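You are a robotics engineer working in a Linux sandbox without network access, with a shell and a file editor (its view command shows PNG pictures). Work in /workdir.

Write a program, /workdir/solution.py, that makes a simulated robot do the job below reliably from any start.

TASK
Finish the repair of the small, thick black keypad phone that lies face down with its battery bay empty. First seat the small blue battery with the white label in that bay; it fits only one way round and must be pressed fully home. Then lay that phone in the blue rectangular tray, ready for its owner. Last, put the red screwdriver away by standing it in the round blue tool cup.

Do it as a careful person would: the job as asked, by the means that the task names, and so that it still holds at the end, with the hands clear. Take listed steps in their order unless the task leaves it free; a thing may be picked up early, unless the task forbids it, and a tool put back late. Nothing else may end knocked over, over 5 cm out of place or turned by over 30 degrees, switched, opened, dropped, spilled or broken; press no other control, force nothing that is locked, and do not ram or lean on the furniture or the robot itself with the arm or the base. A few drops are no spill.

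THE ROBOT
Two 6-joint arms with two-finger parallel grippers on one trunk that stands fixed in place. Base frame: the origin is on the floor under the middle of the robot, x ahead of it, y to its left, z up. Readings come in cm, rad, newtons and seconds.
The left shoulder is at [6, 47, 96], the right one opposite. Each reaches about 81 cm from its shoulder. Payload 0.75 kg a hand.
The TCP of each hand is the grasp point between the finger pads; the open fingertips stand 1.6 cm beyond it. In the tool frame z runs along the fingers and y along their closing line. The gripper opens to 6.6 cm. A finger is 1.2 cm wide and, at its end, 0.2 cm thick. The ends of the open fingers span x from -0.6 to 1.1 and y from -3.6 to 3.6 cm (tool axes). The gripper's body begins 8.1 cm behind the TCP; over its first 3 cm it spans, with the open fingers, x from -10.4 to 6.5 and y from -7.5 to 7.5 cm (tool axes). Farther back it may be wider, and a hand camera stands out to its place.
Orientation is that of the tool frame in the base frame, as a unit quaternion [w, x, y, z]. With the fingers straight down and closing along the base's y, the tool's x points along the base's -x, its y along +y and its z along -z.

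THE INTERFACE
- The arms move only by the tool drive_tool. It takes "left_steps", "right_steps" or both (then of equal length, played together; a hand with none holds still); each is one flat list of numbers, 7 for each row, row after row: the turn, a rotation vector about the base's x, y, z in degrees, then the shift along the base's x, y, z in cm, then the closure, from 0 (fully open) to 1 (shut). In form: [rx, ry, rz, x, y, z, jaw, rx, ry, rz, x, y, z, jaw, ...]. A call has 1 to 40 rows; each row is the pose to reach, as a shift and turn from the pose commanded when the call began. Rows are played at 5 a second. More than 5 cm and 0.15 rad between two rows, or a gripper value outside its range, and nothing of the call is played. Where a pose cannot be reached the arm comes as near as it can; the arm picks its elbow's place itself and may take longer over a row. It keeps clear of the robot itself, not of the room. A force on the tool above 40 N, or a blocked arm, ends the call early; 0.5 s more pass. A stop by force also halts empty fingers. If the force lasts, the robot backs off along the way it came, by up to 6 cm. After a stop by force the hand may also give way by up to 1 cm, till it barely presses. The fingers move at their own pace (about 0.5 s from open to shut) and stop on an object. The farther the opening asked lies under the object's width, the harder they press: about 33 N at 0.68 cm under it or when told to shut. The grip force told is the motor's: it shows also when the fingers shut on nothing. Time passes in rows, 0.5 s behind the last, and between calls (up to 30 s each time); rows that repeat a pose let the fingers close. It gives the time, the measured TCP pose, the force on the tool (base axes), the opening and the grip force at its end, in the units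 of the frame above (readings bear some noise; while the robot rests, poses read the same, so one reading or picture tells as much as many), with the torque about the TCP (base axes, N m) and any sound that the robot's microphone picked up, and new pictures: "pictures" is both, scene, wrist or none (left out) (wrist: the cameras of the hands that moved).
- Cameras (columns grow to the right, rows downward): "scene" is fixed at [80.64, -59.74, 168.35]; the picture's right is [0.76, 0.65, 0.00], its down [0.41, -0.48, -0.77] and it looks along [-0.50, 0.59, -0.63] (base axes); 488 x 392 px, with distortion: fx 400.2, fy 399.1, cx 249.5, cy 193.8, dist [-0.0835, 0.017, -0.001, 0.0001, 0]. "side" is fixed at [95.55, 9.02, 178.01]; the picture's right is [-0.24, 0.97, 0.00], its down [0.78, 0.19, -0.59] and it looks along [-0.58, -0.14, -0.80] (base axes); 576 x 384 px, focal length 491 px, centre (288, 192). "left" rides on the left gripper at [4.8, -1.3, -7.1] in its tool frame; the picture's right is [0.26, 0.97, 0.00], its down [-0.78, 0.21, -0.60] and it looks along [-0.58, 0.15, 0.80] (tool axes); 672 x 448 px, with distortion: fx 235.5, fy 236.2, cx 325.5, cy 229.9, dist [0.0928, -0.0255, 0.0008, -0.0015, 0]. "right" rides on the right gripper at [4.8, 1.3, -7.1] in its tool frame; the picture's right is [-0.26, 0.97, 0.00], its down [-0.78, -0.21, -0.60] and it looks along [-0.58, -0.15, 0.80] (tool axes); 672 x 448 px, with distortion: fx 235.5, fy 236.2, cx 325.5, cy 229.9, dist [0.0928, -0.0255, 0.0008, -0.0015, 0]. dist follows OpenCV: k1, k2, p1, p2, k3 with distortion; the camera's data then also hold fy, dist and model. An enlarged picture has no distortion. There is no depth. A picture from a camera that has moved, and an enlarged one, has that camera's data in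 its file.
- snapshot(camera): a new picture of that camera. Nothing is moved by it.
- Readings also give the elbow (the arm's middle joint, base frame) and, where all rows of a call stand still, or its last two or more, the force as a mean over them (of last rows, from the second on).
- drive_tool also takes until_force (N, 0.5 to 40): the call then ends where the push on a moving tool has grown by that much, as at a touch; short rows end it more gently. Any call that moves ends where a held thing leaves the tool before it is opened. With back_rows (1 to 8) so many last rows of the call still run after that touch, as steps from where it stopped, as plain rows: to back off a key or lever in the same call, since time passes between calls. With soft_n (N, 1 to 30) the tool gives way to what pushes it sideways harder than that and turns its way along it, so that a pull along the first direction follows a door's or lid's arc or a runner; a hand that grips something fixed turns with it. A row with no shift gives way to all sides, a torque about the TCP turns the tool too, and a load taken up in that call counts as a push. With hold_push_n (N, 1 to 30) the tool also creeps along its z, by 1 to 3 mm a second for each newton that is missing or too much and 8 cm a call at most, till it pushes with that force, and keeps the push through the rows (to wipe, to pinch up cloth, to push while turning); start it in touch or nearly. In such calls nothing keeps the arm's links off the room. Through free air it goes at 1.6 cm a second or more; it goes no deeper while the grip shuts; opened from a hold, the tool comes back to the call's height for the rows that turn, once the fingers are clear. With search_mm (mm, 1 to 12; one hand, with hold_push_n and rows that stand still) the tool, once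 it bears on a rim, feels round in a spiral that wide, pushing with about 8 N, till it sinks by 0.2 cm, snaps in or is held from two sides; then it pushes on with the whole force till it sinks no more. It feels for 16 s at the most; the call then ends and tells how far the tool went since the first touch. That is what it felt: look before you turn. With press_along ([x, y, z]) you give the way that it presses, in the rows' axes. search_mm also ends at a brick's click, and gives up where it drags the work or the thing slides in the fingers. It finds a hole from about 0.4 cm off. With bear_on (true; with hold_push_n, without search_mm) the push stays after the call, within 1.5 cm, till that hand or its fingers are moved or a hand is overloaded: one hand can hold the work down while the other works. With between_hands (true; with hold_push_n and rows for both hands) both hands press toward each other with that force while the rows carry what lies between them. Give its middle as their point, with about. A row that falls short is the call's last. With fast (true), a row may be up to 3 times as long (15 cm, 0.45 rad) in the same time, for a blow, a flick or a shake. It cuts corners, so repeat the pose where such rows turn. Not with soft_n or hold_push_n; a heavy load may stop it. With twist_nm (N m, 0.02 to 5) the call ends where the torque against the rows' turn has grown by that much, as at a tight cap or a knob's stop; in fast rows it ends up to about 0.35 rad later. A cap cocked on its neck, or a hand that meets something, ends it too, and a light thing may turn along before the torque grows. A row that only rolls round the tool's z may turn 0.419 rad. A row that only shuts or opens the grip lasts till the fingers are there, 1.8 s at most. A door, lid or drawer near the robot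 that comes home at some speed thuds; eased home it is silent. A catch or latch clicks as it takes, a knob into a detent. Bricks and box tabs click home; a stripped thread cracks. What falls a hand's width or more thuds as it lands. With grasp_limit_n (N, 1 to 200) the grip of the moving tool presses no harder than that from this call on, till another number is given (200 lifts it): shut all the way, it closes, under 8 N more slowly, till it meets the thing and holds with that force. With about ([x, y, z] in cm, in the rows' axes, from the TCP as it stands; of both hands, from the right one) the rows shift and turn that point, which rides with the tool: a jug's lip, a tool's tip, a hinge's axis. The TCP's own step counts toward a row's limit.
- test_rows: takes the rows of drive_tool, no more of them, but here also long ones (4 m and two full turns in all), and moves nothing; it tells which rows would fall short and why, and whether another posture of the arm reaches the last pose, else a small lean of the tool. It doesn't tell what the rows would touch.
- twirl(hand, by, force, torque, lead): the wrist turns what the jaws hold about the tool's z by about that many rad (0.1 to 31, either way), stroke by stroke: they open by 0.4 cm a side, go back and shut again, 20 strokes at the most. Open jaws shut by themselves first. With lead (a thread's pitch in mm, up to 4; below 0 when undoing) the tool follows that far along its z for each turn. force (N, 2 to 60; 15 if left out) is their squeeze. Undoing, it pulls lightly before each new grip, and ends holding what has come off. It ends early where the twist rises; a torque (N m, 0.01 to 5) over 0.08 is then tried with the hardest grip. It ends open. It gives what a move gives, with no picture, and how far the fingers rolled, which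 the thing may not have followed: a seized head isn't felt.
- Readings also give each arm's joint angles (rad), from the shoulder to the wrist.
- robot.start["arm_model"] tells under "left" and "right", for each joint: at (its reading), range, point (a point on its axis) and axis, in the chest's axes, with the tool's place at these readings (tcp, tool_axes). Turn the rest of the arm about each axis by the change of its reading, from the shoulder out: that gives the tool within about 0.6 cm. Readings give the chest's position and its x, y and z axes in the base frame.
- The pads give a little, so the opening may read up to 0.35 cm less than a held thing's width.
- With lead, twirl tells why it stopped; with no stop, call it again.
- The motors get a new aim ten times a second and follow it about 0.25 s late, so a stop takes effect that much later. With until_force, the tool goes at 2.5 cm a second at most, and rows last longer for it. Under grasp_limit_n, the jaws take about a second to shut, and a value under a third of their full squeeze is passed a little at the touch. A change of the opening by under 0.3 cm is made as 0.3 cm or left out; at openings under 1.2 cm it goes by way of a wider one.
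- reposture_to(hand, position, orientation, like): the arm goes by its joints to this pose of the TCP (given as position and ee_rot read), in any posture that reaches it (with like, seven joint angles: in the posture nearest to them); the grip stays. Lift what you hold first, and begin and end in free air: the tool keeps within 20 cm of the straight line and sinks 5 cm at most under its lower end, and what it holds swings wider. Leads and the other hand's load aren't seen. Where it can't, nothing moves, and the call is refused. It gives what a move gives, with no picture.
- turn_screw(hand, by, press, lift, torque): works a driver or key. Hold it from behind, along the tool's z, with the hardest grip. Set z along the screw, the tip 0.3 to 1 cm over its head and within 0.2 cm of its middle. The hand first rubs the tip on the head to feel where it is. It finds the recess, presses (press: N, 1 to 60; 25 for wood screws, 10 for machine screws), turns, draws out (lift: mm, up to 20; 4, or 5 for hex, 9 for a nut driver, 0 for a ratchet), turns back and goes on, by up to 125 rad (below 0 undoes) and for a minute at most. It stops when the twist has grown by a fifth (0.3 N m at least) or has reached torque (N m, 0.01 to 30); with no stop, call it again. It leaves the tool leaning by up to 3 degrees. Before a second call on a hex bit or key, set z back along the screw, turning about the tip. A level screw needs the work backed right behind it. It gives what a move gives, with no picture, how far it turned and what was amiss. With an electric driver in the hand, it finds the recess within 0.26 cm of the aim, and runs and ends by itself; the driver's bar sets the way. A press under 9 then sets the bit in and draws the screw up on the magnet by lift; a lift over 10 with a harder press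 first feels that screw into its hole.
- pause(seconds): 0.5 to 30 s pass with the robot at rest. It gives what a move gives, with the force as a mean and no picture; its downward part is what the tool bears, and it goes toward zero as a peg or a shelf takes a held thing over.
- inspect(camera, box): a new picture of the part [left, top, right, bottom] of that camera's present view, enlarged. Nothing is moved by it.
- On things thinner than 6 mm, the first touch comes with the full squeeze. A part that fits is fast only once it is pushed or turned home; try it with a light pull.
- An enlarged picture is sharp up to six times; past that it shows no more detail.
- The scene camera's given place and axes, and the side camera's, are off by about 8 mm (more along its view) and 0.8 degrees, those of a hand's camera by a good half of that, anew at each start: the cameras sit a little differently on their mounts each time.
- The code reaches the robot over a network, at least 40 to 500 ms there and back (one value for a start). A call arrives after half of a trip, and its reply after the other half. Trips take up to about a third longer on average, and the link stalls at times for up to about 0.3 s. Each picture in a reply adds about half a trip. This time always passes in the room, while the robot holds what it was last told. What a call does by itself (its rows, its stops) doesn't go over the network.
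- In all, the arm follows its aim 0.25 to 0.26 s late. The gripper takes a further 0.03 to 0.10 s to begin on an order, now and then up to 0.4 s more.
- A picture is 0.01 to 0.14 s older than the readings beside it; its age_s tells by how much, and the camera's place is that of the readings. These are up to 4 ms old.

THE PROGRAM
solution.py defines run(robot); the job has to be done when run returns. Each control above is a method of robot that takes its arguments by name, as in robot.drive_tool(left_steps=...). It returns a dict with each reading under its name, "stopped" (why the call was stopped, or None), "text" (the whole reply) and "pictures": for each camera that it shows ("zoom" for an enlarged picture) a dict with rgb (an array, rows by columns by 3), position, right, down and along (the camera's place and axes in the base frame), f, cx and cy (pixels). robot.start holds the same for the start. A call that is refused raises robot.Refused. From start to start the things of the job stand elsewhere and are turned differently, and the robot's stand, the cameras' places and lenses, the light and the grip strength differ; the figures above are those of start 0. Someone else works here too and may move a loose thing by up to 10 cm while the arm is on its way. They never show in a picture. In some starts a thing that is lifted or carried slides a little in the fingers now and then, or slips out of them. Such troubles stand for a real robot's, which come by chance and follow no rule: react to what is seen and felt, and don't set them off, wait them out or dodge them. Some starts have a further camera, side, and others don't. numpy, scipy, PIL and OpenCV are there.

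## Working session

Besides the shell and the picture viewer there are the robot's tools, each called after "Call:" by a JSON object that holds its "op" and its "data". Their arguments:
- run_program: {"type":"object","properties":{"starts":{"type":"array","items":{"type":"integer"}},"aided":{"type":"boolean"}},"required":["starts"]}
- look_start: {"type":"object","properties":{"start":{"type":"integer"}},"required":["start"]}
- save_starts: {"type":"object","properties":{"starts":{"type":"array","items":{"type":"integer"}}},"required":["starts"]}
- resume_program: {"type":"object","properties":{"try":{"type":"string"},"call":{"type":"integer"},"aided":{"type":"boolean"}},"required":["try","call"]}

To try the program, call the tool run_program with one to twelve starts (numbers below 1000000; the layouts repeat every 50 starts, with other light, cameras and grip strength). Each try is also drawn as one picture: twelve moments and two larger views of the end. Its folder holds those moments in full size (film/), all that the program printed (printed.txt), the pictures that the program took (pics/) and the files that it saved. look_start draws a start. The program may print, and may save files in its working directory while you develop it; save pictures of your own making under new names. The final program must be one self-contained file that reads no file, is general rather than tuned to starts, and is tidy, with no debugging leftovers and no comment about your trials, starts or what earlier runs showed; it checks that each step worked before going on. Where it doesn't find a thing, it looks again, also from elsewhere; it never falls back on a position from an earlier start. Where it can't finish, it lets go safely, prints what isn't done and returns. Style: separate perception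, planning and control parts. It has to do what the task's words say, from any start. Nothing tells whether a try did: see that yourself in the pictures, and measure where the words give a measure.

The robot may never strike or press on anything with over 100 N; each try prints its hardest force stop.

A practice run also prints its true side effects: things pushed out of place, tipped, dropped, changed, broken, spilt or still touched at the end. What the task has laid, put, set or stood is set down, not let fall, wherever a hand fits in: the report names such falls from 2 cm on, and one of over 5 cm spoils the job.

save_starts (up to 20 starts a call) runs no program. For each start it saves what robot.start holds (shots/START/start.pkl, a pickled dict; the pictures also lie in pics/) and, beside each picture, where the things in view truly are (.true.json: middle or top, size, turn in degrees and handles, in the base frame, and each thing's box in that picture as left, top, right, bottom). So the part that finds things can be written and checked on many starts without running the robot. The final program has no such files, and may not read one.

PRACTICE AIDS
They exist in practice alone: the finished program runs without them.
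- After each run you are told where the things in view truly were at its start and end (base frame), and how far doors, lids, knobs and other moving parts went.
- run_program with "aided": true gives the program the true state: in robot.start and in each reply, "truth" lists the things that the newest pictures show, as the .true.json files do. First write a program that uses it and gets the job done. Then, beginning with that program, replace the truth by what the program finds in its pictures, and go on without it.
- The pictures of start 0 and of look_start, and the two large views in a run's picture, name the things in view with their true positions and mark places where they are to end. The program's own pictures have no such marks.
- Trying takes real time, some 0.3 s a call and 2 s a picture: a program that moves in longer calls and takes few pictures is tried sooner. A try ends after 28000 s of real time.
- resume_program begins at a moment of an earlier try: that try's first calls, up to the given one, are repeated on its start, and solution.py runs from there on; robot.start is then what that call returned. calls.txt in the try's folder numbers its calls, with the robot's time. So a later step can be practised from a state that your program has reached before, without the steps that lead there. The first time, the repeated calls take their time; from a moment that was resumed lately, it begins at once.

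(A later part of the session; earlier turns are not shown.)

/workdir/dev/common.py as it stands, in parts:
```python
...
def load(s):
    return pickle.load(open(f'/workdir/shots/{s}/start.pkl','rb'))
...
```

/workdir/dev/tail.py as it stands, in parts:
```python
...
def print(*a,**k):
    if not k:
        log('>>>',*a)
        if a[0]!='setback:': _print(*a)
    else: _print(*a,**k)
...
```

Call:
{"op": "run_program", "data": {"starts": [1060,1061,1062,1063,1064,1065,1066,1067,1068,1069,1070,1071]}}

```text
start 1060: the program ran to its end; ended at 330 s after 163 calls; force stops 0; side effects: none; picture: runs/058_start1060/film.png
truly, at the start (base frame, cm): keypad phone middle [38.2, -12.7, 90.7], turned -131.0 degrees; blue parts tray middle [34.8, 22.5, 91.7], turned -30.0 degrees; red screwdriver middle [42.0, 0.3, 90.5], turned 164.0 degrees; blue tool cup middle [58.2, 8.5, 94.3], turned -96.0 degrees; swivel cap middle [43.6, 5.8, 90.6], turned to -0.0 degrees (shut 0.0, open 360.0); blue battery middle [49.0, -18.0, 90.3], turned -90.0 degrees
truly, at the end (base frame, cm): keypad phone middle [34.8, 22.5, 91.1], turned -30.0 degrees; blue parts tray middle [34.8, 22.5, 91.7], turned -30.0 degrees; red screwdriver middle [60.3, 7.6, 95.9], turned 145.0 degrees; blue tool cup middle [58.2, 8.5, 94.3], turned -96.0 degrees; blue battery middle [34.0, 21.1, 91.5], turned -30.0 degrees; silver middle frame middle [59.6, 31.2, 90.3], turned -2.0 degrees
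truly, parts that move: swivel cap turns from 0 (shut) to 360 (open) degrees: -0 at the start, -0 to -0 on the way, -0 at the end; power button slides from 0 (shut) to 1 (open) mm: -0 at the start, -0 to -0 on the way, -0 at the end; swivel cap turns from 0 (shut) to 360 (open) degrees: -0 at the start, -0 to 2.3 on the way, 2.3 at the end; swivel cap turns from 0 (shut) to 360 (open) degrees: 0 at the start, 0 to 0 on the way, 0 at the end; tweezers leg turns from 0 (shut) to 3 (open) degrees: 3 at the start, 3 to 3 on the way, 3 at the end; swivel cap turns from 0 (shut) to 360 (open) degrees: 2.3 at the start, 2.3 to 2.3 on the way, 2.3 at the end; swivel cap turns from 0 (shut) to 360 (open) degrees: 2.3 at the start, 2.3 to 2.3 on the way, 2.3 at the end; swivel cap turns from 0 (shut) to 360 (open) degrees: 2.3 at the start, 2.3 to 2.3 on the way, 2.3 at the end
Done: the battery is home, the phone lies in the tray and the screwdriver stands in the cup.

start 1061: the program ran to its end; ended at 281 s after 171 calls; force stops 0; side effects: none; picture: runs/058_start1061/film.png
truly, at the start (base frame, cm): keypad phone middle [32.0, -6.4, 90.7], turned -127.0 degrees; blue parts tray middle [39.6, 23.4, 91.7], turned -20.0 degrees; red screwdriver middle [38.2, 4.3, 90.5], turned 105.0 degrees; blue tool cup middle [53.6, 12.3, 94.3], turned -38.0 degrees; swivel cap middle [43.7, 5.8, 90.6], turned to -0.0 degrees (shut 0.0, open 360.0); blue battery middle [44.0, -18.0, 90.3], turned -90.0 degrees; old screen middle [61.1, -36.5, 90.1], turned -91.0 degrees; white glue tube middle [62.0, -36.1, 91.4], turned -78.0 degrees; torch box lid middle [67.6, -46.6, 95.3], turned to -0.0 degrees (shut 0.0, open 105.0); silver middle frame middle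 [54.6, 31.2, 90.3], turned -2.0 degrees; head torch middle [67.5, -46.8, 92.3], turned -84.0 degrees; plum 6.5 inch screen guard middle [60.0, -26.4, 90.0], turned -77.0 degrees; clear torch box middle [67.6, -46.7, 92.3], turned -84.0 degrees
truly, at the end (base frame, cm): keypad phone middle [39.5, 23.4, 91.1], turned -21.0 degrees; blue parts tray middle [39.6, 23.4, 91.7], turned -20.0 degrees; red screwdriver middle [55.4, 13.8, 95.9], turned 120.0 degrees; blue tool cup middle [53.6, 12.3, 94.3], turned -38.0 degrees; blue battery middle [39.0, 22.0, 91.5], turned -21.0 degrees; silver middle frame middle [54.6, 31.2, 90.3], turned -2.0 degrees; old screen middle [61.1, -36.5, 90.1], turned -91.0 degrees; swivel cap middle [56.5, 14.9, 101.4], turned to 6.4 degrees (shut 0.0, open 360.0); white glue tube middle [62.0, -36.1, 91.4], turned -78.0 degrees; plum 6.5 inch screen guard middle [60.0, -26.4, 90.0], turned -77.0 degrees
truly, parts that move: swivel cap turns from 0 (shut) to 360 (open) degrees: -0 at the start, -0 to 6.4 on the way, 6.4 at the end; torch box lid turns from 0 (shut) to 105 (open) degrees: -0 at the start, -0 to -0 on the way, -0 at the end; power button slides from 0 (shut) to 1 (open) mm: -0 at the start, -0 to -0 on the way, -0 at the end; swivel cap turns from 0 (shut) to 360 (open) degrees: -0 at the start, -0 to -0 on the way, -0 at the end; swivel cap turns from 0 (shut) to 360 (open) degrees: 0 at the start, 0 to 0 on the way, 0 at the end; tweezers leg turns from 0 (shut) to 3 (open) degrees: 3 at the start, 3 to 3 on the way, 3 at the end; swivel cap turns from 0 (shut) to 360 (open) degrees: -0 at the start, -0 to -0 on the way, -0 at the end; swivel cap turns from 0 (shut) to 360 (open) degrees: 5.9 at the start, 5.9 to 5.9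 on the way, 5.9 at the end
Done: the battery is home, the phone lies in the tray and the screwdriver stands in the cup.

start 1062: the program ran to its end; ended at 364 s after 212 calls; force stops 0; side effects: none; picture: runs/058_start1062/film.png
truly, at the start (base frame, cm): keypad phone middle [39.2, -17.9, 90.7], turned -9.0 degrees; blue parts tray middle [44.4, 23.2, 91.7], turned 74.0 degrees; red screwdriver middle [46.0, -0.7, 90.5], turned 98.0 degrees; blue tool cup middle [58.3, 5.2, 94.3], turned 142.0 degrees; blue battery middle [49.0, -23.0, 90.3], turned -90.0 degrees; swivel cap middle [51.7, 0.1, 90.6], turned to -0.0 degrees (shut 0.0, open 360.0)
truly, at the end (base frame, cm): keypad phone middle [44.4, 23.2, 91.1], turned -106.0 degrees; blue parts tray middle [44.4, 23.2, 91.7], turned 74.0 degrees; red screwdriver middle [60.4, 4.6, 95.8], turned 76.0 degrees; blue tool cup middle [58.3, 5.2, 94.3], turned 142.0 degrees; blue battery middle [43.0, 23.6, 91.5], turned -106.0 degrees; silver middle frame middle [59.6, 26.2, 90.3], turned -2.0 degrees
truly, parts that move: swivel cap turns from 0 (shut) to 360 (open) degrees: -0 at the start, -60 to -0 on the way, -60 at the end; power button slides from 0 (shut) to 1 (open) mm: -0 at the start, -0 to -0 on the way, -0 at the end; swivel cap turns from 0 (shut) to 360 (open) degrees: -0 at the start, -0 to -0 on the way, -0 at the end; swivel cap turns from 0 (shut) to 360 (open) degrees: 0 at the start, 0 to 0 on the way, 0 at the end; left board screw turns from 0 (shut) to 1080 (open) degrees: 0 at the start, 0 to 0 on the way, 0 at the end; tweezers leg turns from 0 (shut) to 3 (open) degrees: 3 at the start, 3 to 3 on the way, 3 at the end; swivel cap turns from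 0 (shut) to 360 (open) degrees: 1.6 at the start, 1.6 to 1.6 on the way, 1.6 at the end; swivel cap turns from 0 (shut) to 360 (open) degrees: 1.6 at the start, 1.6 to 1.6 on the way, 1.6 at the end
Done: the battery is home, the phone lies in the tray and the screwdriver stands in the cup.

start 1063: the program ran to its end; ended at 285 s after 179 calls; force stops 0; side effects: none; picture: runs/058_start1063/film.png
truly, at the start (base frame, cm): keypad phone middle [45.4, -4.4, 90.7], turned 101.0 degrees; blue parts tray middle [43.5, 28.8, 91.7], turned 5.0 degrees; red screwdriver middle [45.6, 18.6, 90.5], turned 88.0 degrees; blue tool cup middle [64.3, 8.3, 94.3], turned -91.0 degrees; swivel cap middle [51.4, 18.4, 90.6], turned to -0.0 degrees (shut 0.0, open 360.0); silver middle frame middle [59.6, 31.2, 90.3], turned -2.0 degrees; blue battery middle [49.0, -18.0, 90.3], turned -90.0 degrees
truly, at the end (base frame, cm): keypad phone middle [43.7, 28.8, 91.1], turned -175.0 degrees; blue parts tray middle [43.5, 28.8, 91.7], turned 5.0 degrees; red screwdriver middle [62.1, 7.8, 95.8], turned 40.0 degrees; blue tool cup middle [64.3, 8.3, 94.3], turned -91.0 degrees; blue battery middle [43.5, 30.3, 91.5], turned -175.0 degrees; silver middle frame middle [59.6, 31.2, 90.3], turned -2.0 degrees
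truly, parts that move: swivel cap turns from 0 (shut) to 360 (open) degrees: -0 at the start, -0 to -0 on the way, -0 at the end; swivel cap turns from 0 (shut) to 360 (open) degrees: -0 at the start, -0 to -0 on the way, -0 at the end; swivel cap turns from 0 (shut) to 360 (open) degrees: 0 at the start, 0 to 0 on the way, 0 at the end; tweezers leg turns from 0 (shut) to 3 (open) degrees: 3 at the start, 3 to 3 on the way, 3 at the end; SIM tray slides from 0 (shut) to 22 (open) mm: 0 at the start, 0 to 0 on the way, 0 at the end; power button slides from 0 (shut) to 1 (open) mm: -0 at the start, -0 to -0 on the way, -0 at the end; swivel cap turns from 0 (shut) to 360 (open) degrees: 0.7 at the start, 0.7 to 0.7 on the way, 0.7 at the end; swivel cap turns from 0 (shut) to 360 (open) degrees: 0.7 at the start, 0.7 to 0.7 on the way, 0.7 at the end
Done: the battery is home, the phone lies in the tray and the screwdriver stands in the cup.

start 1064: the program ran to its end; ended at 324 s after 183 calls; force stops 0; side effects: none; picture: runs/058_start1064/film.png
truly, at the start (base frame, cm): keypad phone middle [40.8, -5.5, 90.7], turned 101.0 degrees; blue parts tray middle [32.9, 17.1, 91.7], turned 52.0 degrees; red screwdriver middle [44.2, 3.3, 90.5], turned -93.0 degrees; blue tool cup middle [61.1, 7.5, 94.3], turned -90.0 degrees; swivel cap middle [38.4, 3.5, 90.6], turned to -0.0 degrees (shut 0.0, open 360.0); blue battery middle [44.0, -18.0, 90.3], turned -90.0 degrees; phone battery middle [59.2, -7.1, 90.7], turned -36.0 degrees; opened phone middle [59.9, -6.1, 90.8], turned -36.0 degrees; red work mat top [61.3, -17.3, 90.3], turned -90.0 degrees; silver middle frame middle [54.6, 31.2, 90.3], turned -2.0 degrees
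truly, at the end (base frame, cm): keypad phone middle [32.9, 17.1, 91.1], turned -128.0 degrees; blue parts tray middle [32.9, 17.0, 91.7], turned 52.0 degrees; red screwdriver middle [62.1, 5.3, 95.9], turned 30.0 degrees; blue tool cup middle [61.1, 7.5, 94.3], turned -90.0 degrees; blue battery middle [31.7, 18.0, 91.5], turned -128.0 degrees; silver middle frame middle [54.6, 31.2, 90.3], turned -2.0 degrees; old screen middle [61.1, -36.5, 90.1], turned -91.0 degrees; white glue tube middle [62.0, -36.1, 91.4], turned -78.0 degrees; plum 6.5 inch screen guard middle [60.0, -26.4, 90.0], turned -77.0 degrees
truly, parts that move: swivel cap turns from 0 (shut) to 360 (open) degrees: -0 at the start, -0 to -0 on the way, -0 at the end; power button slides from 0 (shut) to 1 (open) mm: -0 at the start, -0 to -0 on the way, -0 at the end; swivel cap turns from 0 (shut) to 360 (open) degrees: -0 at the start, -0 to 1.1 on the way, 1.1 at the end; swivel cap turns from 0 (shut) to 360 (open) degrees: 0 at the start, 0 to 0 on the way, 0 at the end; tweezers leg turns from 0 (shut) to 3 (open) degrees: 3 at the start, 3 to 3 on the way, 3 at the end; left board screw turns from 0 (shut) to 1080 (open) degrees: 0 at the start, 0 to 0 on the way, 0 at the end; swivel cap turns from 0 (shut) to 360 (open) degrees: 1 at the start, 1 to 1 on the way, 1 at the end; swivel cap turns from 0 (shut) to 360 (open) degrees: 1 at the start, 1 to 1 on the way, 1 at the end
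Done: the battery is home, the phone lies in the tray and the screwdriver stands in the cup.

start 1065: the program ran to its end; ended at 280 s after 172 calls; force stops 0; side effects: none; picture: runs/058_start1065/film.png
truly, at the start (base frame, cm): keypad phone middle [30.8, -2.7, 90.7], turned -160.0 degrees; blue parts tray middle [39.9, 25.7, 91.7], turned -51.0 degrees; red screwdriver middle [44.5, 7.0, 90.5], turned 113.0 degrees; blue tool cup middle [61.1, 7.5, 94.3], turned -90.0 degrees; blue battery middle [44.0, -18.0, 90.3], turned -90.0 degrees; swivel cap middle [49.8, 9.3, 90.6], turned to -0.0 degrees (shut 0.0, open 360.0); phone battery middle [59.2, -7.1, 90.7], turned -36.0 degrees; opened phone middle [59.9, -6.1, 90.8], turned -36.0 degrees; red work mat top [61.3, -17.3, 90.3], turned -90.0 degrees; silver middle frame middle [54.6, 31.2, 90.3], turned -2.0 degrees
truly, at the end (base frame, cm): keypad phone middle [39.8, 25.9, 91.1], turned -51.0 degrees; blue parts tray middle [39.9, 25.7, 91.7], turned -51.0 degrees; red screwdriver middle [63.3, 7.1, 95.8], turned 19.0 degrees; blue tool cup middle [61.1, 7.5, 94.3], turned -90.0 degrees; blue battery middle [38.6, 24.9, 91.5], turned -51.0 degrees; silver middle frame middle [54.6, 31.2, 90.3], turned -2.0 degrees; old screen middle [61.1, -36.5, 90.1], turned -91.0 degrees; white glue tube middle [62.0, -36.1, 91.4], turned -78.0 degrees; plum 6.5 inch screen guard middle [60.0, -26.4, 90.0], turned -77.0 degrees
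truly, parts that move: swivel cap turns from 0 (shut) to 360 (open) degrees: -0 at the start, -0 to -0 on the way, -0 at the end; left board screw turns from 0 (shut) to 1080 (open) degrees: 0 at the start, 0 to 0 on the way, 0 at the end; swivel cap turns from 0 (shut) to 360 (open) degrees: -0 at the start, -0 to -0 on the way, -0 at the end; tweezers leg turns from 0 (shut) to 3 (open) degrees: 3 at the start, 3 to 3 on the way, 3 at the end; swivel cap turns from 0 (shut) to 360 (open) degrees: 0 at the start, 0 to 0 on the way, 0 at the end; power button slides from 0 (shut) to 1 (open) mm: -0 at the start, -0 to -0 on the way, -0 at the end; swivel cap turns from 0 (shut) to 360 (open) degrees: 2.1 at the start, 2.1 to 2.1 on the way, 2.1 at the end; swivel cap turns from 0 (shut) to 360 (open) degrees: 2 at the start, 2 to 2 on the way, 2 at the end
Done: the battery is home, the phone lies in the tray and the screwdriver stands in the cup.

start 1066: the program ran to its end; ended at 443 s after 278 calls; force stops 0; side effects: none; picture: runs/058_start1066/film.png
truly, at the start (base frame, cm): keypad phone middle [31.8, -6.1, 90.7], turned -39.0 degrees; blue parts tray middle [38.2, 16.6, 91.7], turned -165.0 degrees; red screwdriver middle [39.7, 5.1, 90.5], turned -96.0 degrees; blue tool cup middle [53.6, 10.0, 94.3], turned 93.0 degrees; swivel cap middle [33.9, 5.7, 90.6], turned to -0.0 degrees (shut 0.0, open 360.0); blue battery middle [44.0, -18.0, 90.3], turned -90.0 degrees; phone battery middle [59.2, -7.1, 90.7], turned -36.0 degrees; opened phone middle [59.9, -6.1, 90.8], turned -36.0 degrees; red work mat top [61.3, -17.3, 90.3], turned -90.0 degrees; silver middle frame middle [54.6, 31.2, 90.3], turned -2.0 degrees
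truly, at the end (base frame, cm): keypad phone middle [38.1, 16.5, 91.1], turned 14.0 degrees; blue parts tray middle [38.2, 16.6, 91.7], turned -165.0 degrees; red screwdriver middle [54.5, 7.8, 95.9], turned -2.0 degrees; blue tool cup middle [53.6, 10.0, 94.3], turned 93.0 degrees; blue battery middle [38.5, 14.9, 91.5], turned 14.0 degrees; silver middle frame middle [54.6, 31.2, 90.3], turned -2.0 degrees; old screen middle [61.1, -36.5, 90.1], turned -91.0 degrees; white glue tube middle [62.0, -36.2, 91.4], turned -78.0 degrees; plum 6.5 inch screen guard middle [60.0, -26.4, 90.0], turned -77.0 degrees
truly, parts that move: swivel cap turns from 0 (shut) to 360 (open) degrees: -0 at the start, -0 to -0 on the way, -0 at the end; swivel cap turns from 0 (shut) to 360 (open) degrees: -0 at the start, -0 to -0 on the way, -0 at the end; swivel cap turns from 0 (shut) to 360 (open) degrees: 0 at the start, 0 to 0 on the way, 0 at the end; tweezers leg turns from 0 (shut) to 3 (open) degrees: 3 at the start, 3 to 3 on the way, 3 at the end; power button slides from 0 (shut) to 1 (open) mm: -0 at the start, -0 to -0 on the way, -0 at the end; left board screw turns from 0 (shut) to 1080 (open) degrees: 0 at the start, 0 to 0 on the way, 0 at the end; right board screw turns from 0 (shut) to 1080 (open) degrees: 0 at the start, 0 to 0 on the way, 0 at the end; swivel cap turns from 0 (shut) to 360 (open) degrees: 0.3 at the start, 0.3 to 0.3 on the way, 0.3 at the end
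Done: the battery is home, the phone lies in the tray and the screwdriver stands in the cup.

start 1067: the program ran to its end; ended at 304 s after 174 calls; force stops 0; side effects: none; picture: runs/058_start1067/film.png
truly, at the start (base frame, cm): keypad phone middle [42.9, -2.1, 90.7], turned 54.0 degrees; blue parts tray middle [34.8, 25.0, 91.7], turned -151.0 degrees; red screwdriver middle [38.9, 7.1, 90.5], turned 73.0 degrees; blue tool cup middle [61.1, 7.5, 94.3], turned -90.0 degrees; swivel cap middle [44.4, 5.4, 90.6], turned to -0.0 degrees (shut 0.0, open 360.0); blue battery middle [44.0, -18.0, 90.3], turned -90.0 degrees; old screen middle [61.1, -36.5, 90.1], turned -91.0 degrees; white glue tube middle [62.0, -36.1, 91.4], turned -78.0 degrees; torch box lid middle [67.6, -46.6, 95.3], turned to -0.0 degrees (shut 0.0, open 105.0); silver middle frame middle [54.6, 31.2, 90.3], turned -2.0 degrees; head torch middle [67.5, -46.8, 92.3], turned -84.0 degrees; plum 6.5 inch screen guard middle [60.0, -26.4, 90.0], turned -77.0 degrees; clear torch box middle [67.6, -46.7, 92.3], turned -84.0 degrees
truly, at the end (base frame, cm): keypad phone middle [34.7, 25.0, 91.1], turned -152.0 degrees; blue parts tray middle [34.8, 25.0, 91.7], turned -151.0 degrees; red screwdriver middle [61.6, 7.7, 94.9], turned 81.0 degrees; blue tool cup middle [61.1, 7.5, 94.3], turned -90.0 degrees; blue battery middle [33.9, 26.3, 91.5], turned -152.0 degrees; silver middle frame middle [54.6, 31.2, 90.3], turned -2.0 degrees; old screen middle [61.1, -36.5, 90.1], turned -91.0 degrees; white glue tube middle [62.0, -36.1, 91.4], turned -78.0 degrees; plum 6.5 inch screen guard middle [60.0, -26.4, 90.0], turned -77.0 degrees
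truly, parts that move: swivel cap turns from 0 (shut) to 360 (open) degrees: -0 at the start, -0 to -0 on the way, -0 at the end; torch box lid turns from 0 (shut) to 105 (open) degrees: -0 at the start, -0 to -0 on the way, -0 at the end; power button slides from 0 (shut) to 1 (open) mm: -0 at the start, -0 to -0 on the way, -0 at the end; swivel cap turns from 0 (shut) to 360 (open) degrees: -0 at the start, -0 to -0 on the way, -0 at the end; swivel cap turns from 0 (shut) to 360 (open) degrees: 0 at the start, 0 to 0 on the way, 0 at the end; tweezers leg turns from 0 (shut) to 3 (open) degrees: 3 at the start, 3 to 3 on the way, 3 at the end; left board screw turns from 0 (shut) to 1080 (open) degrees: 0 at the start, 0 to 0 on the way, 0 at the end; right board screw turns from 0 (shut) to 1080 (open) degrees: 0 at the start, 0 to 0 on the way, 0 at the end
Done: the battery is home, the phone lies in the tray and the screwdriver stands in the cup.

start 1068: the program ran to its end; ended at 417 s after 204 calls; force stops 0; side effects: none; picture: runs/058_start1068/film.png
truly, at the start (base frame, cm): keypad phone middle [40.9, -4.7, 90.7], turned -114.0 degrees; blue parts tray middle [31.5, 22.2, 91.7], turned 28.0 degrees; red screwdriver middle [47.8, 15.7, 90.5], turned -72.0 degrees; blue tool cup middle [61.1, 7.5, 94.3], turned -90.0 degrees; swivel cap middle [42.3, 13.9, 90.6], turned to -0.0 degrees (shut 0.0, open 360.0); silver middle frame middle [54.6, 31.2, 90.3], turned -2.0 degrees; power button middle [42.6, -8.3, 90.7], slid to -0.0 (shut 0.0, open 0.1); blue battery middle [44.0, -18.0, 90.3], turned -90.0 degrees; old screen middle [61.1, -36.5, 90.1], turned -91.0 degrees; white glue tube middle [62.0, -36.1, 91.4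], turned -78.0 degrees; torch box lid middle [67.6, -46.6, 95.3], turned to -0.0 degrees (shut 0.0, open 105.0); head torch middle [67.5, -46.8, 92.3], turned -84.0 degrees; plum 6.5 inch screen guard middle [60.0, -26.4, 90.0], turned -77.0 degrees; clear torch box middle [67.6, -46.7, 92.3], turned -84.0 degrees; red peel tab middle [65.7, 27.2, 90.9], turned -161.0 degrees
truly, at the end (base frame, cm): keypad phone middle [31.4, 22.2, 91.1], turned -152.0 degrees; blue parts tray middle [31.5, 22.2, 91.7], turned 28.0 degrees; red screwdriver middle [62.1, 5.3, 95.9], turned 43.0 degrees; blue tool cup middle [61.1, 7.5, 94.3], turned -90.0 degrees; blue battery middle [30.7, 23.6, 91.5], turned -152.0 degrees; silver middle frame middle [54.6, 31.2, 90.3], turned -2.0 degrees; old screen middle [61.1, -36.5, 90.1], turned -91.0 degrees; white glue tube middle [62.0, -36.1, 91.4], turned -78.0 degrees; plum 6.5 inch screen guard middle [60.0, -26.4, 90.0], turned -77.0 degrees
truly, parts that move: swivel cap turns from 0 (shut) to 360 (open) degrees: -0 at the start, -0 to -0 on the way, -0 at the end; power button slides from 0 (shut) to 1 (open) mm: -0 at the start, -0 to -0 on the way, -0 at the end; torch box lid turns from 0 (shut) to 105 (open) degrees: -0 at the start, -0 to -0 on the way, -0 at the end; swivel cap turns from 0 (shut) to 360 (open) degrees: -0 at the start, -0 to -0 on the way, -0 at the end; swivel cap turns from 0 (shut) to 360 (open) degrees: 0 at the start, 0 to 0 on the way, 0 at the end; tweezers leg turns from 0 (shut) to 3 (open) degrees: 3 at the start, 3 to 3 on the way, 3 at the end; left board screw turns from 0 (shut) to 1080 (open) degrees: 0 at the start, 0 to 0 on the way, 0 at the end; right board screw turns from 0 (shut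) to 1080 (open) degrees: 0 at the start, 0 to 0 on the way, 0 at the end
Done: the battery is home, the phone lies in the tray and the screwdriver stands in the cup.

start 1069: the program ran to its end; ended at 270 s after 165 calls; force stops 0; side effects: none; picture: runs/058_start1069/film.png
truly, at the start (base frame, cm): keypad phone middle [33.8, -7.5, 90.7], turned 30.0 degrees; blue parts tray middle [32.0, 17.6, 91.7], turned 177.0 degrees; red screwdriver middle [42.6, 19.6, 90.5], turned -16.0 degrees; blue tool cup middle [61.1, 7.5, 94.3], turned -90.0 degrees; swivel cap middle [41.0, 14.1, 90.6], turned to -0.0 degrees (shut 0.0, open 360.0); blue battery middle [44.0, -18.0, 90.3], turned -90.0 degrees; phone battery middle [59.2, -7.1, 90.7], turned -36.0 degrees; opened phone middle [59.9, -6.1, 90.8], turned -36.0 degrees; silver middle frame middle [54.6, 31.2, 90.3], turned -2.0 degrees; red work mat top [61.3, -17.3, 90.3], turned -90.0 degrees
truly, at the end (base frame, cm): keypad phone middle [32.0, 17.5, 91.1], turned -3.0 degrees; blue parts tray middle [32.0, 17.6, 91.7], turned 177.0 degrees; red screwdriver middle [62.5, 5.5, 95.9], turned 53.0 degrees; blue tool cup middle [61.1, 7.5, 94.3], turned -90.0 degrees; blue battery middle [31.9, 16.0, 91.5], turned -3.0 degrees; silver middle frame middle [54.6, 31.2, 90.3], turned -2.0 degrees; old screen middle [61.1, -36.5, 90.1], turned -91.0 degrees; white glue tube middle [62.0, -36.2, 91.4], turned -78.0 degrees; plum 6.5 inch screen guard middle [60.0, -26.4, 90.0], turned -77.0 degrees
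truly, parts that move: swivel cap turns from 0 (shut) to 360 (open) degrees: -0 at the start, -0 to -0 on the way, -0 at the end; swivel cap turns from 0 (shut) to 360 (open) degrees: -0 at the start, -0 to -0 on the way, -0 at the end; swivel cap turns from 0 (shut) to 360 (open) degrees: 0 at the start, 0 to 0 on the way, 0 at the end; power button slides from 0 (shut) to 1 (open) mm: -0 at the start, -0 to -0 on the way, -0 at the end; tweezers leg turns from 0 (shut) to 3 (open) degrees: 3 at the start, 3 to 3 on the way, 3 at the end; swivel cap turns from 0 (shut) to 360 (open) degrees: 0.9 at the start, 0.9 to 0.9 on the way, 0.9 at the end; swivel cap turns from 0 (shut) to 360 (open) degrees: 0.9 at the start, 0.9 to 0.9 on the way, 0.9 at the end; swivel cap turns from 0 (shut) to 360 (open) degrees: 1.1 at the start, 1.1 to 1.1 on the way, 1.1 at the end
Done: the battery is home, the phone lies in the tray and the screwdriver stands in the cup.

start 1070: the program ran to its end; ended at 644 s after 426 calls; force stops 0; side effects: blue tray was pushed out of place; picture: runs/058_start1070/film.png
truly, at the start (base frame, cm): keypad phone middle [33.1, -6.3, 90.7], turned 43.0 degrees; blue parts tray middle [38.2, 31.6, 91.7], turned 148.0 degrees; red screwdriver middle [32.5, 5.8, 90.5], turned 118.0 degrees; blue tool cup middle [54.0, 8.2, 94.3], turned 0.0 degrees; swivel cap middle [37.6, 8.5, 90.6], turned to -0.0 degrees (shut 0.0, open 360.0); blue battery middle [44.0, -18.0, 90.3], turned -90.0 degrees; old screen middle [61.1, -36.5, 90.1], turned -91.0 degrees; white glue tube middle [62.0, -36.1, 91.4], turned -78.0 degrees; torch box lid middle [67.6, -46.6, 95.3], turned to -0.0 degrees (shut 0.0, open 105.0); head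 torch middle [67.5, -46.8, 92.3], turned -84.0 degrees; silver middle frame middle [54.6, 31.2, 90.3], turned -2.0 degrees; clear torch box middle [67.6, -46.7, 92.3], turned -84.0 degrees; plum 6.5 inch screen guard middle [60.0, -26.4, 90.0], turned -77.0 degrees
truly, at the end (base frame, cm): keypad phone middle [37.7, 15.7, 91.1], turned 43.0 degrees; blue parts tray middle [39.4, 16.8, 91.7], turned 44.0 degrees; red screwdriver middle [56.2, 8.2, 95.8], turned 86.0 degrees; blue tool cup middle [54.0, 8.2, 94.3], turned 0.0 degrees; blue battery middle [38.8, 14.6, 91.5], turned 44.0 degrees; silver middle frame middle [54.6, 31.2, 90.3], turned -2.0 degrees; old screen middle [61.1, -36.5, 90.1], turned -91.0 degrees; white glue tube middle [62.0, -36.1, 91.4], turned -78.0 degrees; plum 6.5 inch screen guard middle [60.0, -26.4, 90.0], turned -77.0 degrees
truly, parts that move: swivel cap turns from 0 (shut) to 360 (open) degrees: -0 at the start, -0 to -0 on the way, -0 at the end; torch box lid turns from 0 (shut) to 105 (open) degrees: -0 at the start, -0 to -0 on the way, -0 at the end; power button slides from 0 (shut) to 1 (open) mm: -0 at the start, -0 to -0 on the way, -0 at the end; left board screw turns from 0 (shut) to 1080 (open) degrees: 0 at the start, 0 to 0 on the way, 0 at the end; swivel cap turns from 0 (shut) to 360 (open) degrees: -0 at the start, -0 to -0 on the way, -0 at the end; swivel cap turns from 0 (shut) to 360 (open) degrees: 0 at the start, 0 to 0 on the way, 0 at the end; tweezers leg turns from 0 (shut) to 3 (open) degrees: 3 at the start, 3 to 3 on the way, 3 at the end; remover switch slides from 0 (shut) to 6 (open) mm: -0 at the start, -0 to -0 on the way, -0 at the end
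Done: the battery is home, the phone lies in the tray and the screwdriver stands in the cup.

start 1071: the program ran to its end; ended at 339 s after 190 calls; force stops 0; side effects: none; picture: runs/058_start1071/film.png
truly, at the start (base frame, cm): keypad phone middle [36.2, -11.6, 90.7], turned -145.0 degrees; blue parts tray middle [38.3, 18.7, 91.7], turned -80.0 degrees; red screwdriver middle [43.1, 6.3, 90.5], turned 128.0 degrees; blue tool cup middle [66.1, 7.5, 94.3], turned -90.0 degrees; swivel cap middle [47.6, 9.8, 90.6], turned to -0.0 degrees (shut 0.0, open 360.0); blue battery middle [49.0, -18.0, 90.3], turned -90.0 degrees
truly, at the end (base frame, cm): keypad phone middle [38.4, 18.7, 91.1], turned 100.0 degrees; blue parts tray middle [38.3, 18.7, 91.7], turned -79.0 degrees; red screwdriver middle [63.8, 8.1, 95.9], turned 81.0 degrees; blue tool cup middle [66.1, 7.5, 94.3], turned -90.0 degrees; blue battery middle [39.9, 19.0, 91.5], turned 101.0 degrees; silver middle frame middle [59.6, 31.2, 90.3], turned -2.0 degrees
truly, parts that move: swivel cap turns from 0 (shut) to 360 (open) degrees: -0 at the start, -0 to -0 on the way, -0 at the end; power button slides from 0 (shut) to 1 (open) mm: -0 at the start, -0 to -0 on the way, -0 at the end; swivel cap turns from 0 (shut) to 360 (open) degrees: -0 at the start, -0 to -0 on the way, -0 at the end; swivel cap turns from 0 (shut) to 360 (open) degrees: 0 at the start, 0 to 0 on the way, 0 at the end; tweezers leg turns from 0 (shut) to 3 (open) degrees: 3 at the start, 3 to 3 on the way, 3 at the end; swivel cap turns from 0 (shut) to 360 (open) degrees: -0 at the start, -0 to -0 on the way, -0 at the end; swivel cap turns from 0 (shut) to 360 (open) degrees: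 0.5 at the start, 0.5 to 0.5 on the way, 0.5 at the end; swivel cap turns from 0 (shut) to 360 (open) degrees: 0.6 at the start, 0.6 to 0.7 on the way, 0.7 at the end
Done: the battery is home, the phone lies in the tray and the screwdriver stands in the cup.
```

```bash
cd /workdir; d=runs/058_start1070; grep -n ">>>\|FORCE\|STOPPED\|DRAG\|PLAN\|LET GO\|GRIP\|TRAY\|detour\|watch \['" $d/log.txt | cut -c1-170
```

```text
12: 10   12.3 PLAN battery right cost 0.4 y 0.0 tilt 0 roll 0 cam -1 goal tilt 0
21: 17   26.9 PLAN battery right cost 0.4 y 0.0 tilt 0 roll 0 cam -1 goal tilt 0
34: 26   39.2   GRIP 3.77
41: 30   49.7 PLAN battery right cost 0.1 y 0.0 tilt -0 roll 0 cam -1 goal tilt 0
62: 44   64.5 LET GO
74: 53   77.7 FORCE right [6.0, 8.9, 13.6]
85: 59   84.1 TRAY False [ -15.36   34.7     0.     -0.     -0.   -105.96]
86: 59   84.1 PLAN phone with its battery left cost 3.8 y -0.2 tilt 18 roll 0 cam +1 goal tilt 18
96: 68  104.6 PLAN phone with its battery left cost 3.8 y -0.2 tilt 18 roll 0 cam +1 goal tilt 18
113: 81  124.2   GRIP 5.11
123: 89  137.0 LET GO
125: 90  139.2 >>> setback: the phone with its battery has shifted in the fingers
128: 93  140.3 TRAY False [ -18.02   29.72    0.     -0.     -0.   -117.85]
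129: 93  140.3 PLAN phone with its battery left cost 3.7 y -0.2 tilt 18 roll 0 cam +1 goal tilt 18
138:100  144.2 PLAN phone with its battery left cost 3.7 y -0.2 tilt 18 roll 0 cam +1 goal tilt 18
155:113  163.4   GRIP 5.11
158:115  165.4 PLAN phone with its battery left cost 3.0 y -0.2 tilt 18 roll 0 cam +1 goal tilt 18
169:124  185.2 PLAN phone with its battery left cost 1.9 y -0.4 tilt 19 roll 1 cam +1 goal tilt 19
180:133  210.9 STOPPED stopped in row 40 (left hand): the held thing left the tool; the commanded pose is now the measured one
181:133  210.9 >>> setback: the phone with its battery slipped out of the fingers
190:152  240.5 TRAY False [-2.08  1.86  2.09 16.28 -0.22  0.18]
191:152  240.5 PLAN phone with its battery left cost 3.7 y -0.2 tilt 0 roll 0 cam -1 goal tilt 0
201:160  249.6 PLAN phone with its battery left cost 3.6 y -0.2 tilt 0 roll 0 cam -1 goal tilt 0
217:171  271.0   GRIP 5.4
220:173  272.8 PLAN phone with its battery left cost 1.6 y -0.1 tilt 0 roll 0 cam -1 goal tilt 0
235:191  297.0 FORCE left [11.1, -9.2, 19.7]
239:192  298.1 LET GO
243:195  308.4 >>> setback: the tray cannot be seen from near
245:197  308.4 TRAY True [-1.68  0.48  0.    0.    0.    1.56]
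262:214  335.7 TRAY False [-1.33  0.36  2.3   8.46  0.7   0.26]
263:214  335.7 >>> setback: the phone does not lie in the tray
264:214  335.7 TRAY False [-1.33  0.36  2.3   8.46  0.7   0.26]
265:214  335.7 detour [ 39.62  32.8   90.     0.     0.   105.  ] 9.918433478625932
266:214  335.7 PLAN phone with its battery left cost 7.6 y -0.2 tilt -12 roll 11 cam -1 goal tilt 17
276:222  348.5 PLAN phone with its battery left cost 3.1 y -0.2 tilt -6 roll 0 cam -1 goal tilt 6
300:241  382.1   GRIP 5.4
305:246  395.6 FORCE left [4.8, -2.7, 22.3]
309:247  396.8 LET GO
311:248  399.1 PLAN phone with its battery left cost 1.8 y -0.2 tilt 0 roll 0 cam +1 goal tilt 0
331:271  437.3 >>> setback: the phone with its battery cannot be seen from near
337:278  444.9   watch ['tray']
338:278  444.9 >>> setback: the tray has moved
339:278  444.9 TRAY False [ 9.38 -2.22  1.64 12.78  3.13 22.3 ]
340:278  444.9 PLAN phone with its battery left cost 2.8 y -0.2 tilt -12 roll 0 cam +1 goal tilt 12
356:297  468.0 >>> setback: the phone with its battery cannot be seen from near
369:321  482.1 TRAY False [-2.09  1.04  1.89 14.11  0.05 -0.12]
370:321  482.1 PLAN phone with its battery left cost 3.6 y -0.2 tilt 0 roll 0 cam +1 goal tilt 0
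380:329  487.8 PLAN phone with its battery left cost 3.6 y -0.2 tilt 0 roll 0 cam +1 goal tilt 0
398:342  511.0   GRIP 5.4
401:344  512.9 PLAN phone with its battery left cost 1.7 y -0.2 tilt -0 roll 0 cam +1 goal tilt 1
412:355  522.5 >>> setback: the tray has moved
413:355  522.5 PLAN phone with its battery left cost 1.7 y -0.2 tilt -0 roll 0 cam +1 goal tilt 1
428:373  552.4 FORCE left [7.7, -7.0, 14.9]
430:374  553.8 FORCE left [5.2, -3.5, 17.1]
434:375  555.1 LET GO
438:378  565.2 >>> setback: the tray cannot be seen from near
440:380  565.2 TRAY True [   1.18   -0.62    0.     -0.     -0.   -179.28]
446:384  573.8 TRAY True [  0.89  -0.43   0.34   2.35  -0.15 179.64]
447:384  573.8 PLAN screwdriver left cost 1.9 y -3.8 tilt -12 roll 0 cam +1 goal tilt 70
457:392  581.5 PLAN screwdriver left cost 2.0 y -3.8 tilt -12 roll 0 cam +1 goal tilt 70
468:401  595.8   GRIP 0.7
471:403  597.6 PLAN screwdriver left cost 1.4 y -3.8 tilt -11 roll 0 cam +1 goal tilt 71
480:410  609.0 PLAN screwdriver left cost 1.3 y -3.8 tilt -11 roll 0 cam +1 goal tilt 71
494:420  626.9 LET GO
500:426  643.1 >>> Done: the battery is home, the phone lies in the tray and the screwdriver stands in the cup.
```

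View /workdir/runs/058_start1070/film.png

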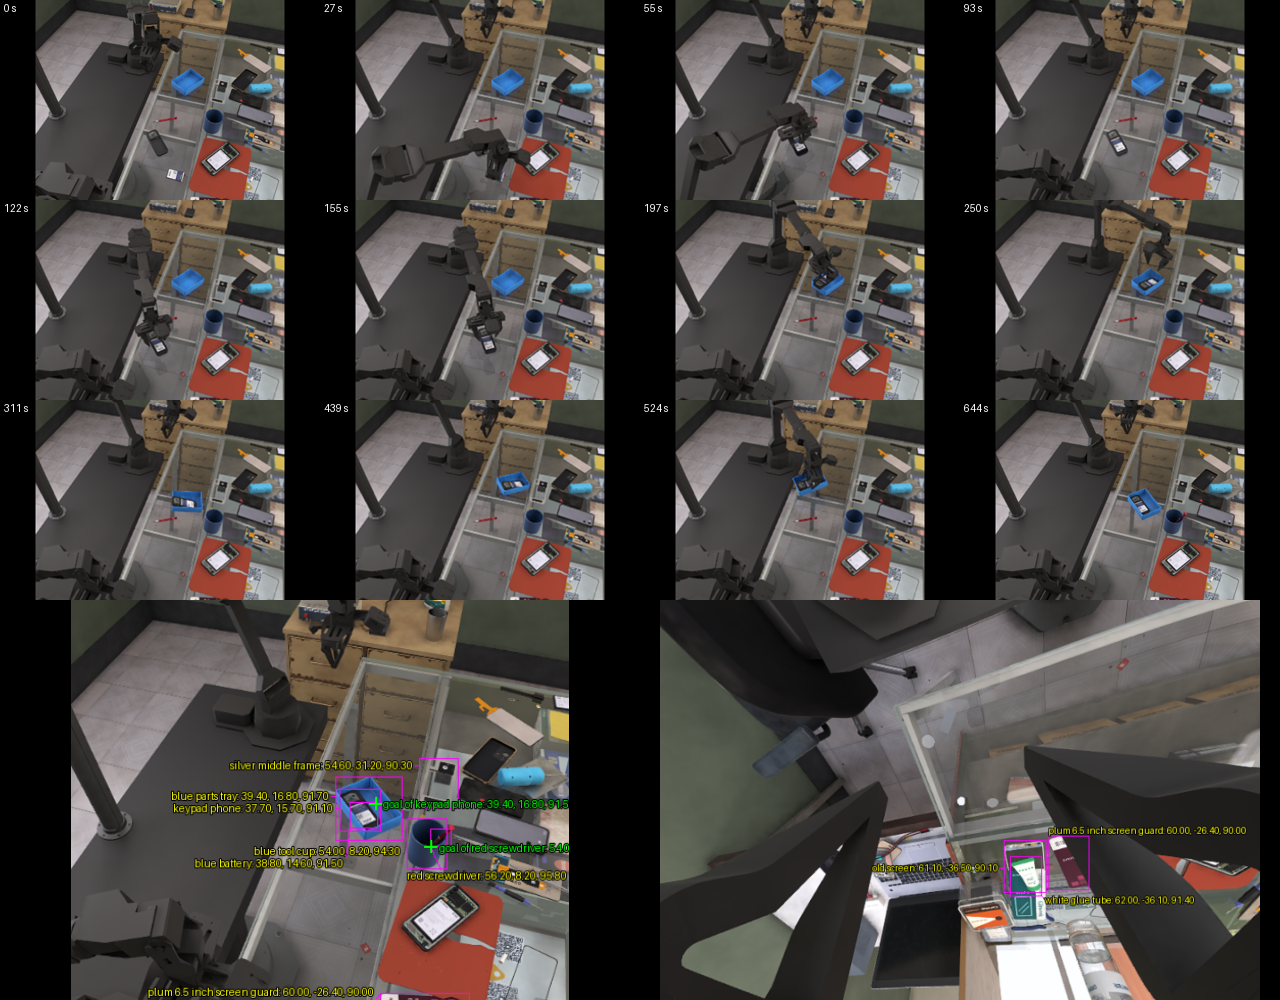

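```bash
cd /workdir; d=runs/058_start1070; sed -n '113,244p' $d/log.txt | grep -v "slide \[" | cut -c1-170
```

```text
 81  124.2   GRIP 5.11
 83  126.0 v028_held sup 0.90 seen 0.93 delta [ 0.   -0.01 -0.52  1.18  0.02  0.72]
 84  130.6   travel left [37.6  -3.23 95.11] err [ 0.06 -0.    0.  ] 0.8 q [-1.01  0.88  0.74  0.01  1.23  0.04]
 85  130.6 v029_held sup 0.92 seen 0.93 delta [ 0.03  0.04 -0.01  0.01  0.   -0.03]
 87  134.2   settle [-0.05  0.02  0.09] 0.5 h 0.86
 88  135.7   settle [-0.11 -0.02  0.15] 0.1 h 0.34
 89  137.0 LET GO
 90  139.2 >>> setback: the phone with its battery has shifted in the fingers
 93  140.3 v030_Loaded doubt 2.0 sup 0.97 seen 0.80 delta [-0.    0.01 -0.   -0.04  0.36  0.01] 
 93  140.3   lean left [-2.87  0.08 -0.02] dz 0.39
 93  140.3 TRAY False [ -18.02   29.72    0.     -0.     -0.   -117.85]
 93  140.3 PLAN phone with its battery left cost 3.7 y -0.2 tilt 18 roll 0 cam +1 goal tilt 18
 94  142.2   viewpoint ['phone w'] [0.   2.18 4.32]
 95  144.2   travel left [37.52 -1.15 96.44] err [ 0.11 -0.    0.19] 0.5 q [-0.99  0.81  0.82  0.01  1.23  0.05]
 96  144.2 v031_Loaded doubt 2.2234936669230487 sup 1.00 seen 1.00 delta [-0.14  0.07 -0.02  0.06  0.31 -0.2 ] 
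 96  144.2   lean left [-2.77 -0.21 -0.03] dz 0.42
 98  144.2 v032_Cup doubt 2.0 sup 1.00 seen 1.00 delta [ 0.    0.02  0.02  0.03 -0.01  0.  ] 
 98  144.2   watch []
100  144.2 v033_Tray doubt 2.0 sup 0.94 seen 1.00 delta [-0.02  0.02 -0.03  1.24  0.64  0.15] 
100  144.2   watch []
100  144.2 PLAN phone with its battery left cost 3.7 y -0.2 tilt 18 roll 0 cam +1 goal tilt 18
101  146.9   viewpoint ['phone w'] [0.   0.   1.82]
102  148.8   travel left [37.4  -3.32 93.94] err [-0.07  0.17  0.4 ] 0.1 q [-1.02  0.89  0.75  0.01  1.23  0.03]
103  148.8 v034_Loaded doubt 0.8 sup 0.93 seen 0.89 delta [ 0.1  -0.09  0.04 -0.16 -0.36  0.08] 
103  148.8   lean left [-2.82  0.18 -0.02] dz 0.38
107  154.9   settle [0.05 0.01 0.02] 0.2 h 2.13
111  161.2   settle [ 0.08 -0.05 -0.04] 0.5 h 0.25
112  161.2 v035_Loaded doubt 0.3 sup 0.89 seen 0.99 delta [ 0.01 -0.01 -0.01  0.07  0.37 -0.05] 
112  161.2   lean left [-2.69 -0.17 -0.03] dz 0.39
112  161.2   settle [ 0.05 -0.05 -0.03] 0.7 h 0.23
113  163.4   GRIP 5.11
115  165.4 v036_held sup 0.87 seen 0.92 delta [ 0.08 -0.01  0.05  0.15  0.05  0.21]
115  165.4 PLAN phone with its battery left cost 3.0 y -0.2 tilt 18 roll 0 cam +1 goal tilt 18
115  165.4   viewpoint ['tray'] [-3.67 -7.35  4.6 ]
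117  179.1   travel left [34.26 24.27 96.9 ] err [-0.04 -0.24  1.19] 3.1 q [-0.88  0.35  1.51  0.36  1.48 -1.95]
118  179.1 v037_Tray_FAIL doubt 2.4607332417768304
120  179.1 v038_Tray doubt 2.0 sup 0.98 seen 0.83 delta [-0.02 -0.02  0.06  0.38  0.24  0.07] 
120  179.1   watch []
121  179.1   viewpoint ['tray'] [ -4.67 -18.7    6.6 ]
122  185.2   travel left [33.26 12.92 98.9 ] err [-0.1   0.11 -0.46] 0.5 q [-1.03  0.61  1.11  0.3   1.63 -2.06]
123  185.2 v039_Tray doubt 4.482709585636851 sup 0.97 seen 0.59 delta [-0.96 -1.69  0.92  2.35 -1.76  1.85] 
123  185.2   lean left [-1.62 -2.86 -1.95] dz -1.22
124  185.2 v040_held sup 0.90 seen 0.92 delta [-0.07  0.18 -0.27  0.84  0.47  0.92]
124  185.2 PLAN phone with its battery left cost 1.9 y -0.4 tilt 19 roll 1 cam +1 goal tilt 19
124  185.2   viewpoint ['tray'] [-3.17 -4.76  4.3 ]
125  194.9   travel left [37.47 27.85 96.87] err [ 0.1  -0.02  0.3 ] 0.7 q [-0.71  0.33  1.5   0.31  1.45 -1.79]
126  194.9 v041_Tray_FAIL doubt 0.7961814853624362
128  194.9 v042_Tray doubt 2.0 sup 0.96 seen 0.55 delta [-0.   -0.02  0.02 -0.72 -0.06 -0.07] 
128  194.9   watch []
129  194.9   viewpoint ['tray'] [ -6.26 -14.61   6.3 ]
130  200.9   travel left [34.39 18.   98.87] err [ 0.1   0.11 -0.18] 0.4 q [-0.93  0.49  1.22  0.28  1.63 -1.96]
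131  200.9 v043_Tray doubt 3.221817403085829 sup 0.98 seen 0.44 delta [ 0.49  0.29 -0.44 -0.97  0.02 -2.04] 
131  200.9   lean left [-2.39 -2.38  0.12] dz -0.53
132  200.9 v044_held sup 0.92 seen 0.82 delta [ 0.04 -0.05 -0.67 -2.3  -1.16 -0.28]
133  210.9 STOPPED stopped in row 40 (left hand): the held thing left the tool; the commanded pose is now the measured one
133  210.9 >>> setback: the phone with its battery slipped out of the fingers
146  234.1   travel left [ 25.    40.88 113.  ] err [ 0.33  0.04 -0.09] 1.4 q [-0.32 -0.24  1.55  0.01  1.9  -0.31]
148  234.1 v045_Loaded doubt 2.0 sup 0.92 seen 1.00 delta [-0.01  0.03  0.21  3.89 -1.14  0.32] 
149  236.0   viewpoint ['tray', 'phone w'] [0.  0.  1.5]
150  240.5   travel left [38.87 29.3  98.9 ] err [-0.3  -0.21  0.15] 0.7 q [-0.52  0.3   1.46  0.02  1.44 -1.52]
151  240.5 v046_Tray doubt 2.772201504628701 sup 1.00 seen 0.70 delta [ 0.51  0.76 -0.6  -0.36  0.2  -2.02] 
151  240.5   lean left [-2.54 -2.06  2.16] dz 0.07
152  240.5 v047_Loaded doubt 2.354961858079493 sup 0.97 seen 1.00 delta [-0.79 -1.39  0.57  2.03  0.69  0.41] 
152  240.5   lean left [-2.54 -2.06  2.16] dz 0.07
152  240.5 TRAY False [-2.08  1.86  2.09 16.28 -0.22  0.18]
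152  240.5 PLAN phone with its battery left cost 3.7 y -0.2 tilt 0 roll 0 cam -1 goal tilt 0
153  243.1   viewpoint ['tray', 'phone w'] [0.   7.31 4.32]
154  249.6   travel left [39.28 36.93 98.29] err [0.08 0.02 0.64] 1.7 q [-0.17  0.3   1.51 -0.21  1.52  2.  ]
155  249.6 v048_Tray doubt 2.8310266412101415 sup 0.86 seen 0.74 delta [-0.17  0.59  0.24  1.65  0.78 -0.49] 
155  249.6   lean left [-0.73 -2.31  2.61] dz 0.01
156  249.6 v049_Loaded doubt 2.8832372763999676 sup 1.00 seen 0.87 delta [-0.01 -0.17  0.02  0.28 -0.15 -0.49] 
156  249.6   lean left [-0.73 -2.31  2.61] dz 0.01
158  249.6 v050_Cup doubt 2.0 sup 1.00 seen 1.00 delta [ 0.01  0.03  0.05 -0.02 -0.02  0.  ] 
158  249.6   watch []
160  249.6   watch []
160  249.6 PLAN phone with its battery left cost 3.6 y -0.2 tilt 0 roll 0 cam -1 goal tilt 0
161  253.2   viewpoint ['tray', 'phone w'] [0.   4.91 3.13]
162  255.3   travel left [39.3  34.36 97.07] err [ 0.12  0.16 -0.48] 1.1 q [-0.21  0.34  1.54 -0.26  1.44  2.01]
163  255.3 v051_Tray doubt 0.9442584833140863 sup 0.85 seen 0.53 delta [-0.02 -0.05 -0.04  0.16 -0.01 -0.25] 
163  255.3   lean left [-0.59 -2.41  2.86] dz 0.06
164  255.3 v052_Loaded doubt 0.9450187223621553 sup 0.99 seen 0.90 delta [ 0.    0.05 -0.03 -0.25  0.26  0.12] 
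164  255.3   lean left [-0.59 -2.41  2.86] dz 0.06
167  261.3   settle [-0.03  0.01  0.02] 0.2 h 3.88
169  264.8   settle [-0.03  0.03 -0.  ] 0.2 h 2.11
170  264.8 v053_Loaded doubt 0.3 sup 0.98 seen 0.92 delta [ 0.03 -0.1  -0.01 -0.58 -0.2   0.08] 
170  264.8   lean left [-0.59 -2.41  2.86] dz 0.06
170  264.8   settle [-0.05 -0.04  0.03] 0.5 h 2.11
171  271.0   GRIP 5.4
173  272.8 v054_held sup 0.97 seen 0.87 delta [-0.01 -0.05  0.06 -0.04  0.15  0.16]
173  272.8 PLAN phone with its battery left cost 1.6 y -0.1 tilt 0 roll 0 cam -1 goal tilt 0
173  272.8   viewpoint ['tray'] [0.   3.67 4.6 ]
174  277.3   travel left [38.13 35.19 96.75] err [ 0.02 -0.12  0.25] 0.6 q [-0.35  0.22  1.66 -0.01  1.31  1.85]
175  277.3 v055_Tray_FAIL doubt 1.9819655015700872
177  277.3   watch []
178  277.3   viewpoint ['tray'] [-4.67  4.67  6.6 ]
179  281.2   travel left [33.45 36.19 98.75] err [ 0.1  -0.04  0.17] 0.3 q [-0.37  0.05  1.79 -0.01  1.35  1.81]
180  281.2 v056_Tray_FAIL doubt 2.858036767217676
182  281.2   watch []
183  281.2   viewpoint ['tray'] [-4.88  4.88  8.6 ]
184  284.5   travel left [ 33.25  36.39 100.75] err [-0.13  0.17 -0.18] 0.4 q [-0.36  0.02  1.75 -0.01  1.41  1.82]
185  284.5 v057_Tray_FAIL doubt 3.114918628869248
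187  284.5   watch []
189  294.1   travel left [39.33 16.75 94.4 ] err [-0.01  0.06  0.66] 0.9 q [-0.72  0.56  1.24 -0.03  1.37  2.22]
190  294.1 v058_held sup 0.96 seen 0.87 delta [-0.02  0.03  0.06  4.25 -0.22  0.  ]
191  297.0 FORCE left [11.1, -9.2, 19.7]
191  297.0   settle [ 0.4  -0.02  1.04] 1.5 h 1.68
191  297.0   settle [ 0.4  -0.02  1.64] 1.5 h 1.68
192  298.1 LET GO
195  308.4   travel left [ 25.    40.88 113.  ] err [ 0.69 -0.26  0.71] 3.1 q [-0.33 -0.21  1.53  0.02  1.92 -0.28]
195  308.4 >>> setback: the tray cannot be seen from near
197  308.4 v059_Tray doubt 2.0 sup 0.83 seen 1.00 delta [ 0.01 -0.01 -0.   -0.37  0.01  0.07] 
```

```bash
cd /workdir; cat runs/0[345]*/log.txt | grep " GRIP " | awk '{print $4}' | sort -n | uniq -c | awk '{printf "%s:%s ", $2,$1}'; echo; grep -l "power button" -r shots/*/pics/*.true.json | head -3; python - <<'EOF'
import json,glob
for f in glob.glob('/workdir/shots/*/pics/*.true.json'):
    j=json.load(open(f)); L=j if isinstance(j,list) else j.get('things',j)
    for t in L:
        if isinstance(t,dict) and 'power' in t.get('name',''): print(f,t); raise SystemExit
EOF
```

```text
0.0:39 0.65:1 0.66:3 0.67:19 0.68:88 0.69:75 0.7:94 0.71:7 0.72:4 0.73:4 0.74:1 0.75:3 0.76:1 0.77:2 0.86:1 0.89:2 3.75:1 3.76:8 3.77:57 3.78:140 3.79:7 3.8:21 3.81:2 5.1:3 5.11:73 5.12:192 5.13:82 5.14:12 5.15:1 5.4:3 
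shots/41/pics/000_left.true.json
shots/41/pics/000_right.true.json
shots/41/pics/000_scene.true.json
/workdir/shots/41/pics/000_side.true.json {'name': 'power button', 'centre': [30.4, -15.8, 90.7], 'handles': [[30.4, -15.8, 90.7]], 'moves': 'slides', 'axis': [0.79, 0.61, 0.0], 'now': -0.0, 'shut_open': [0.0, 0.1]}
```

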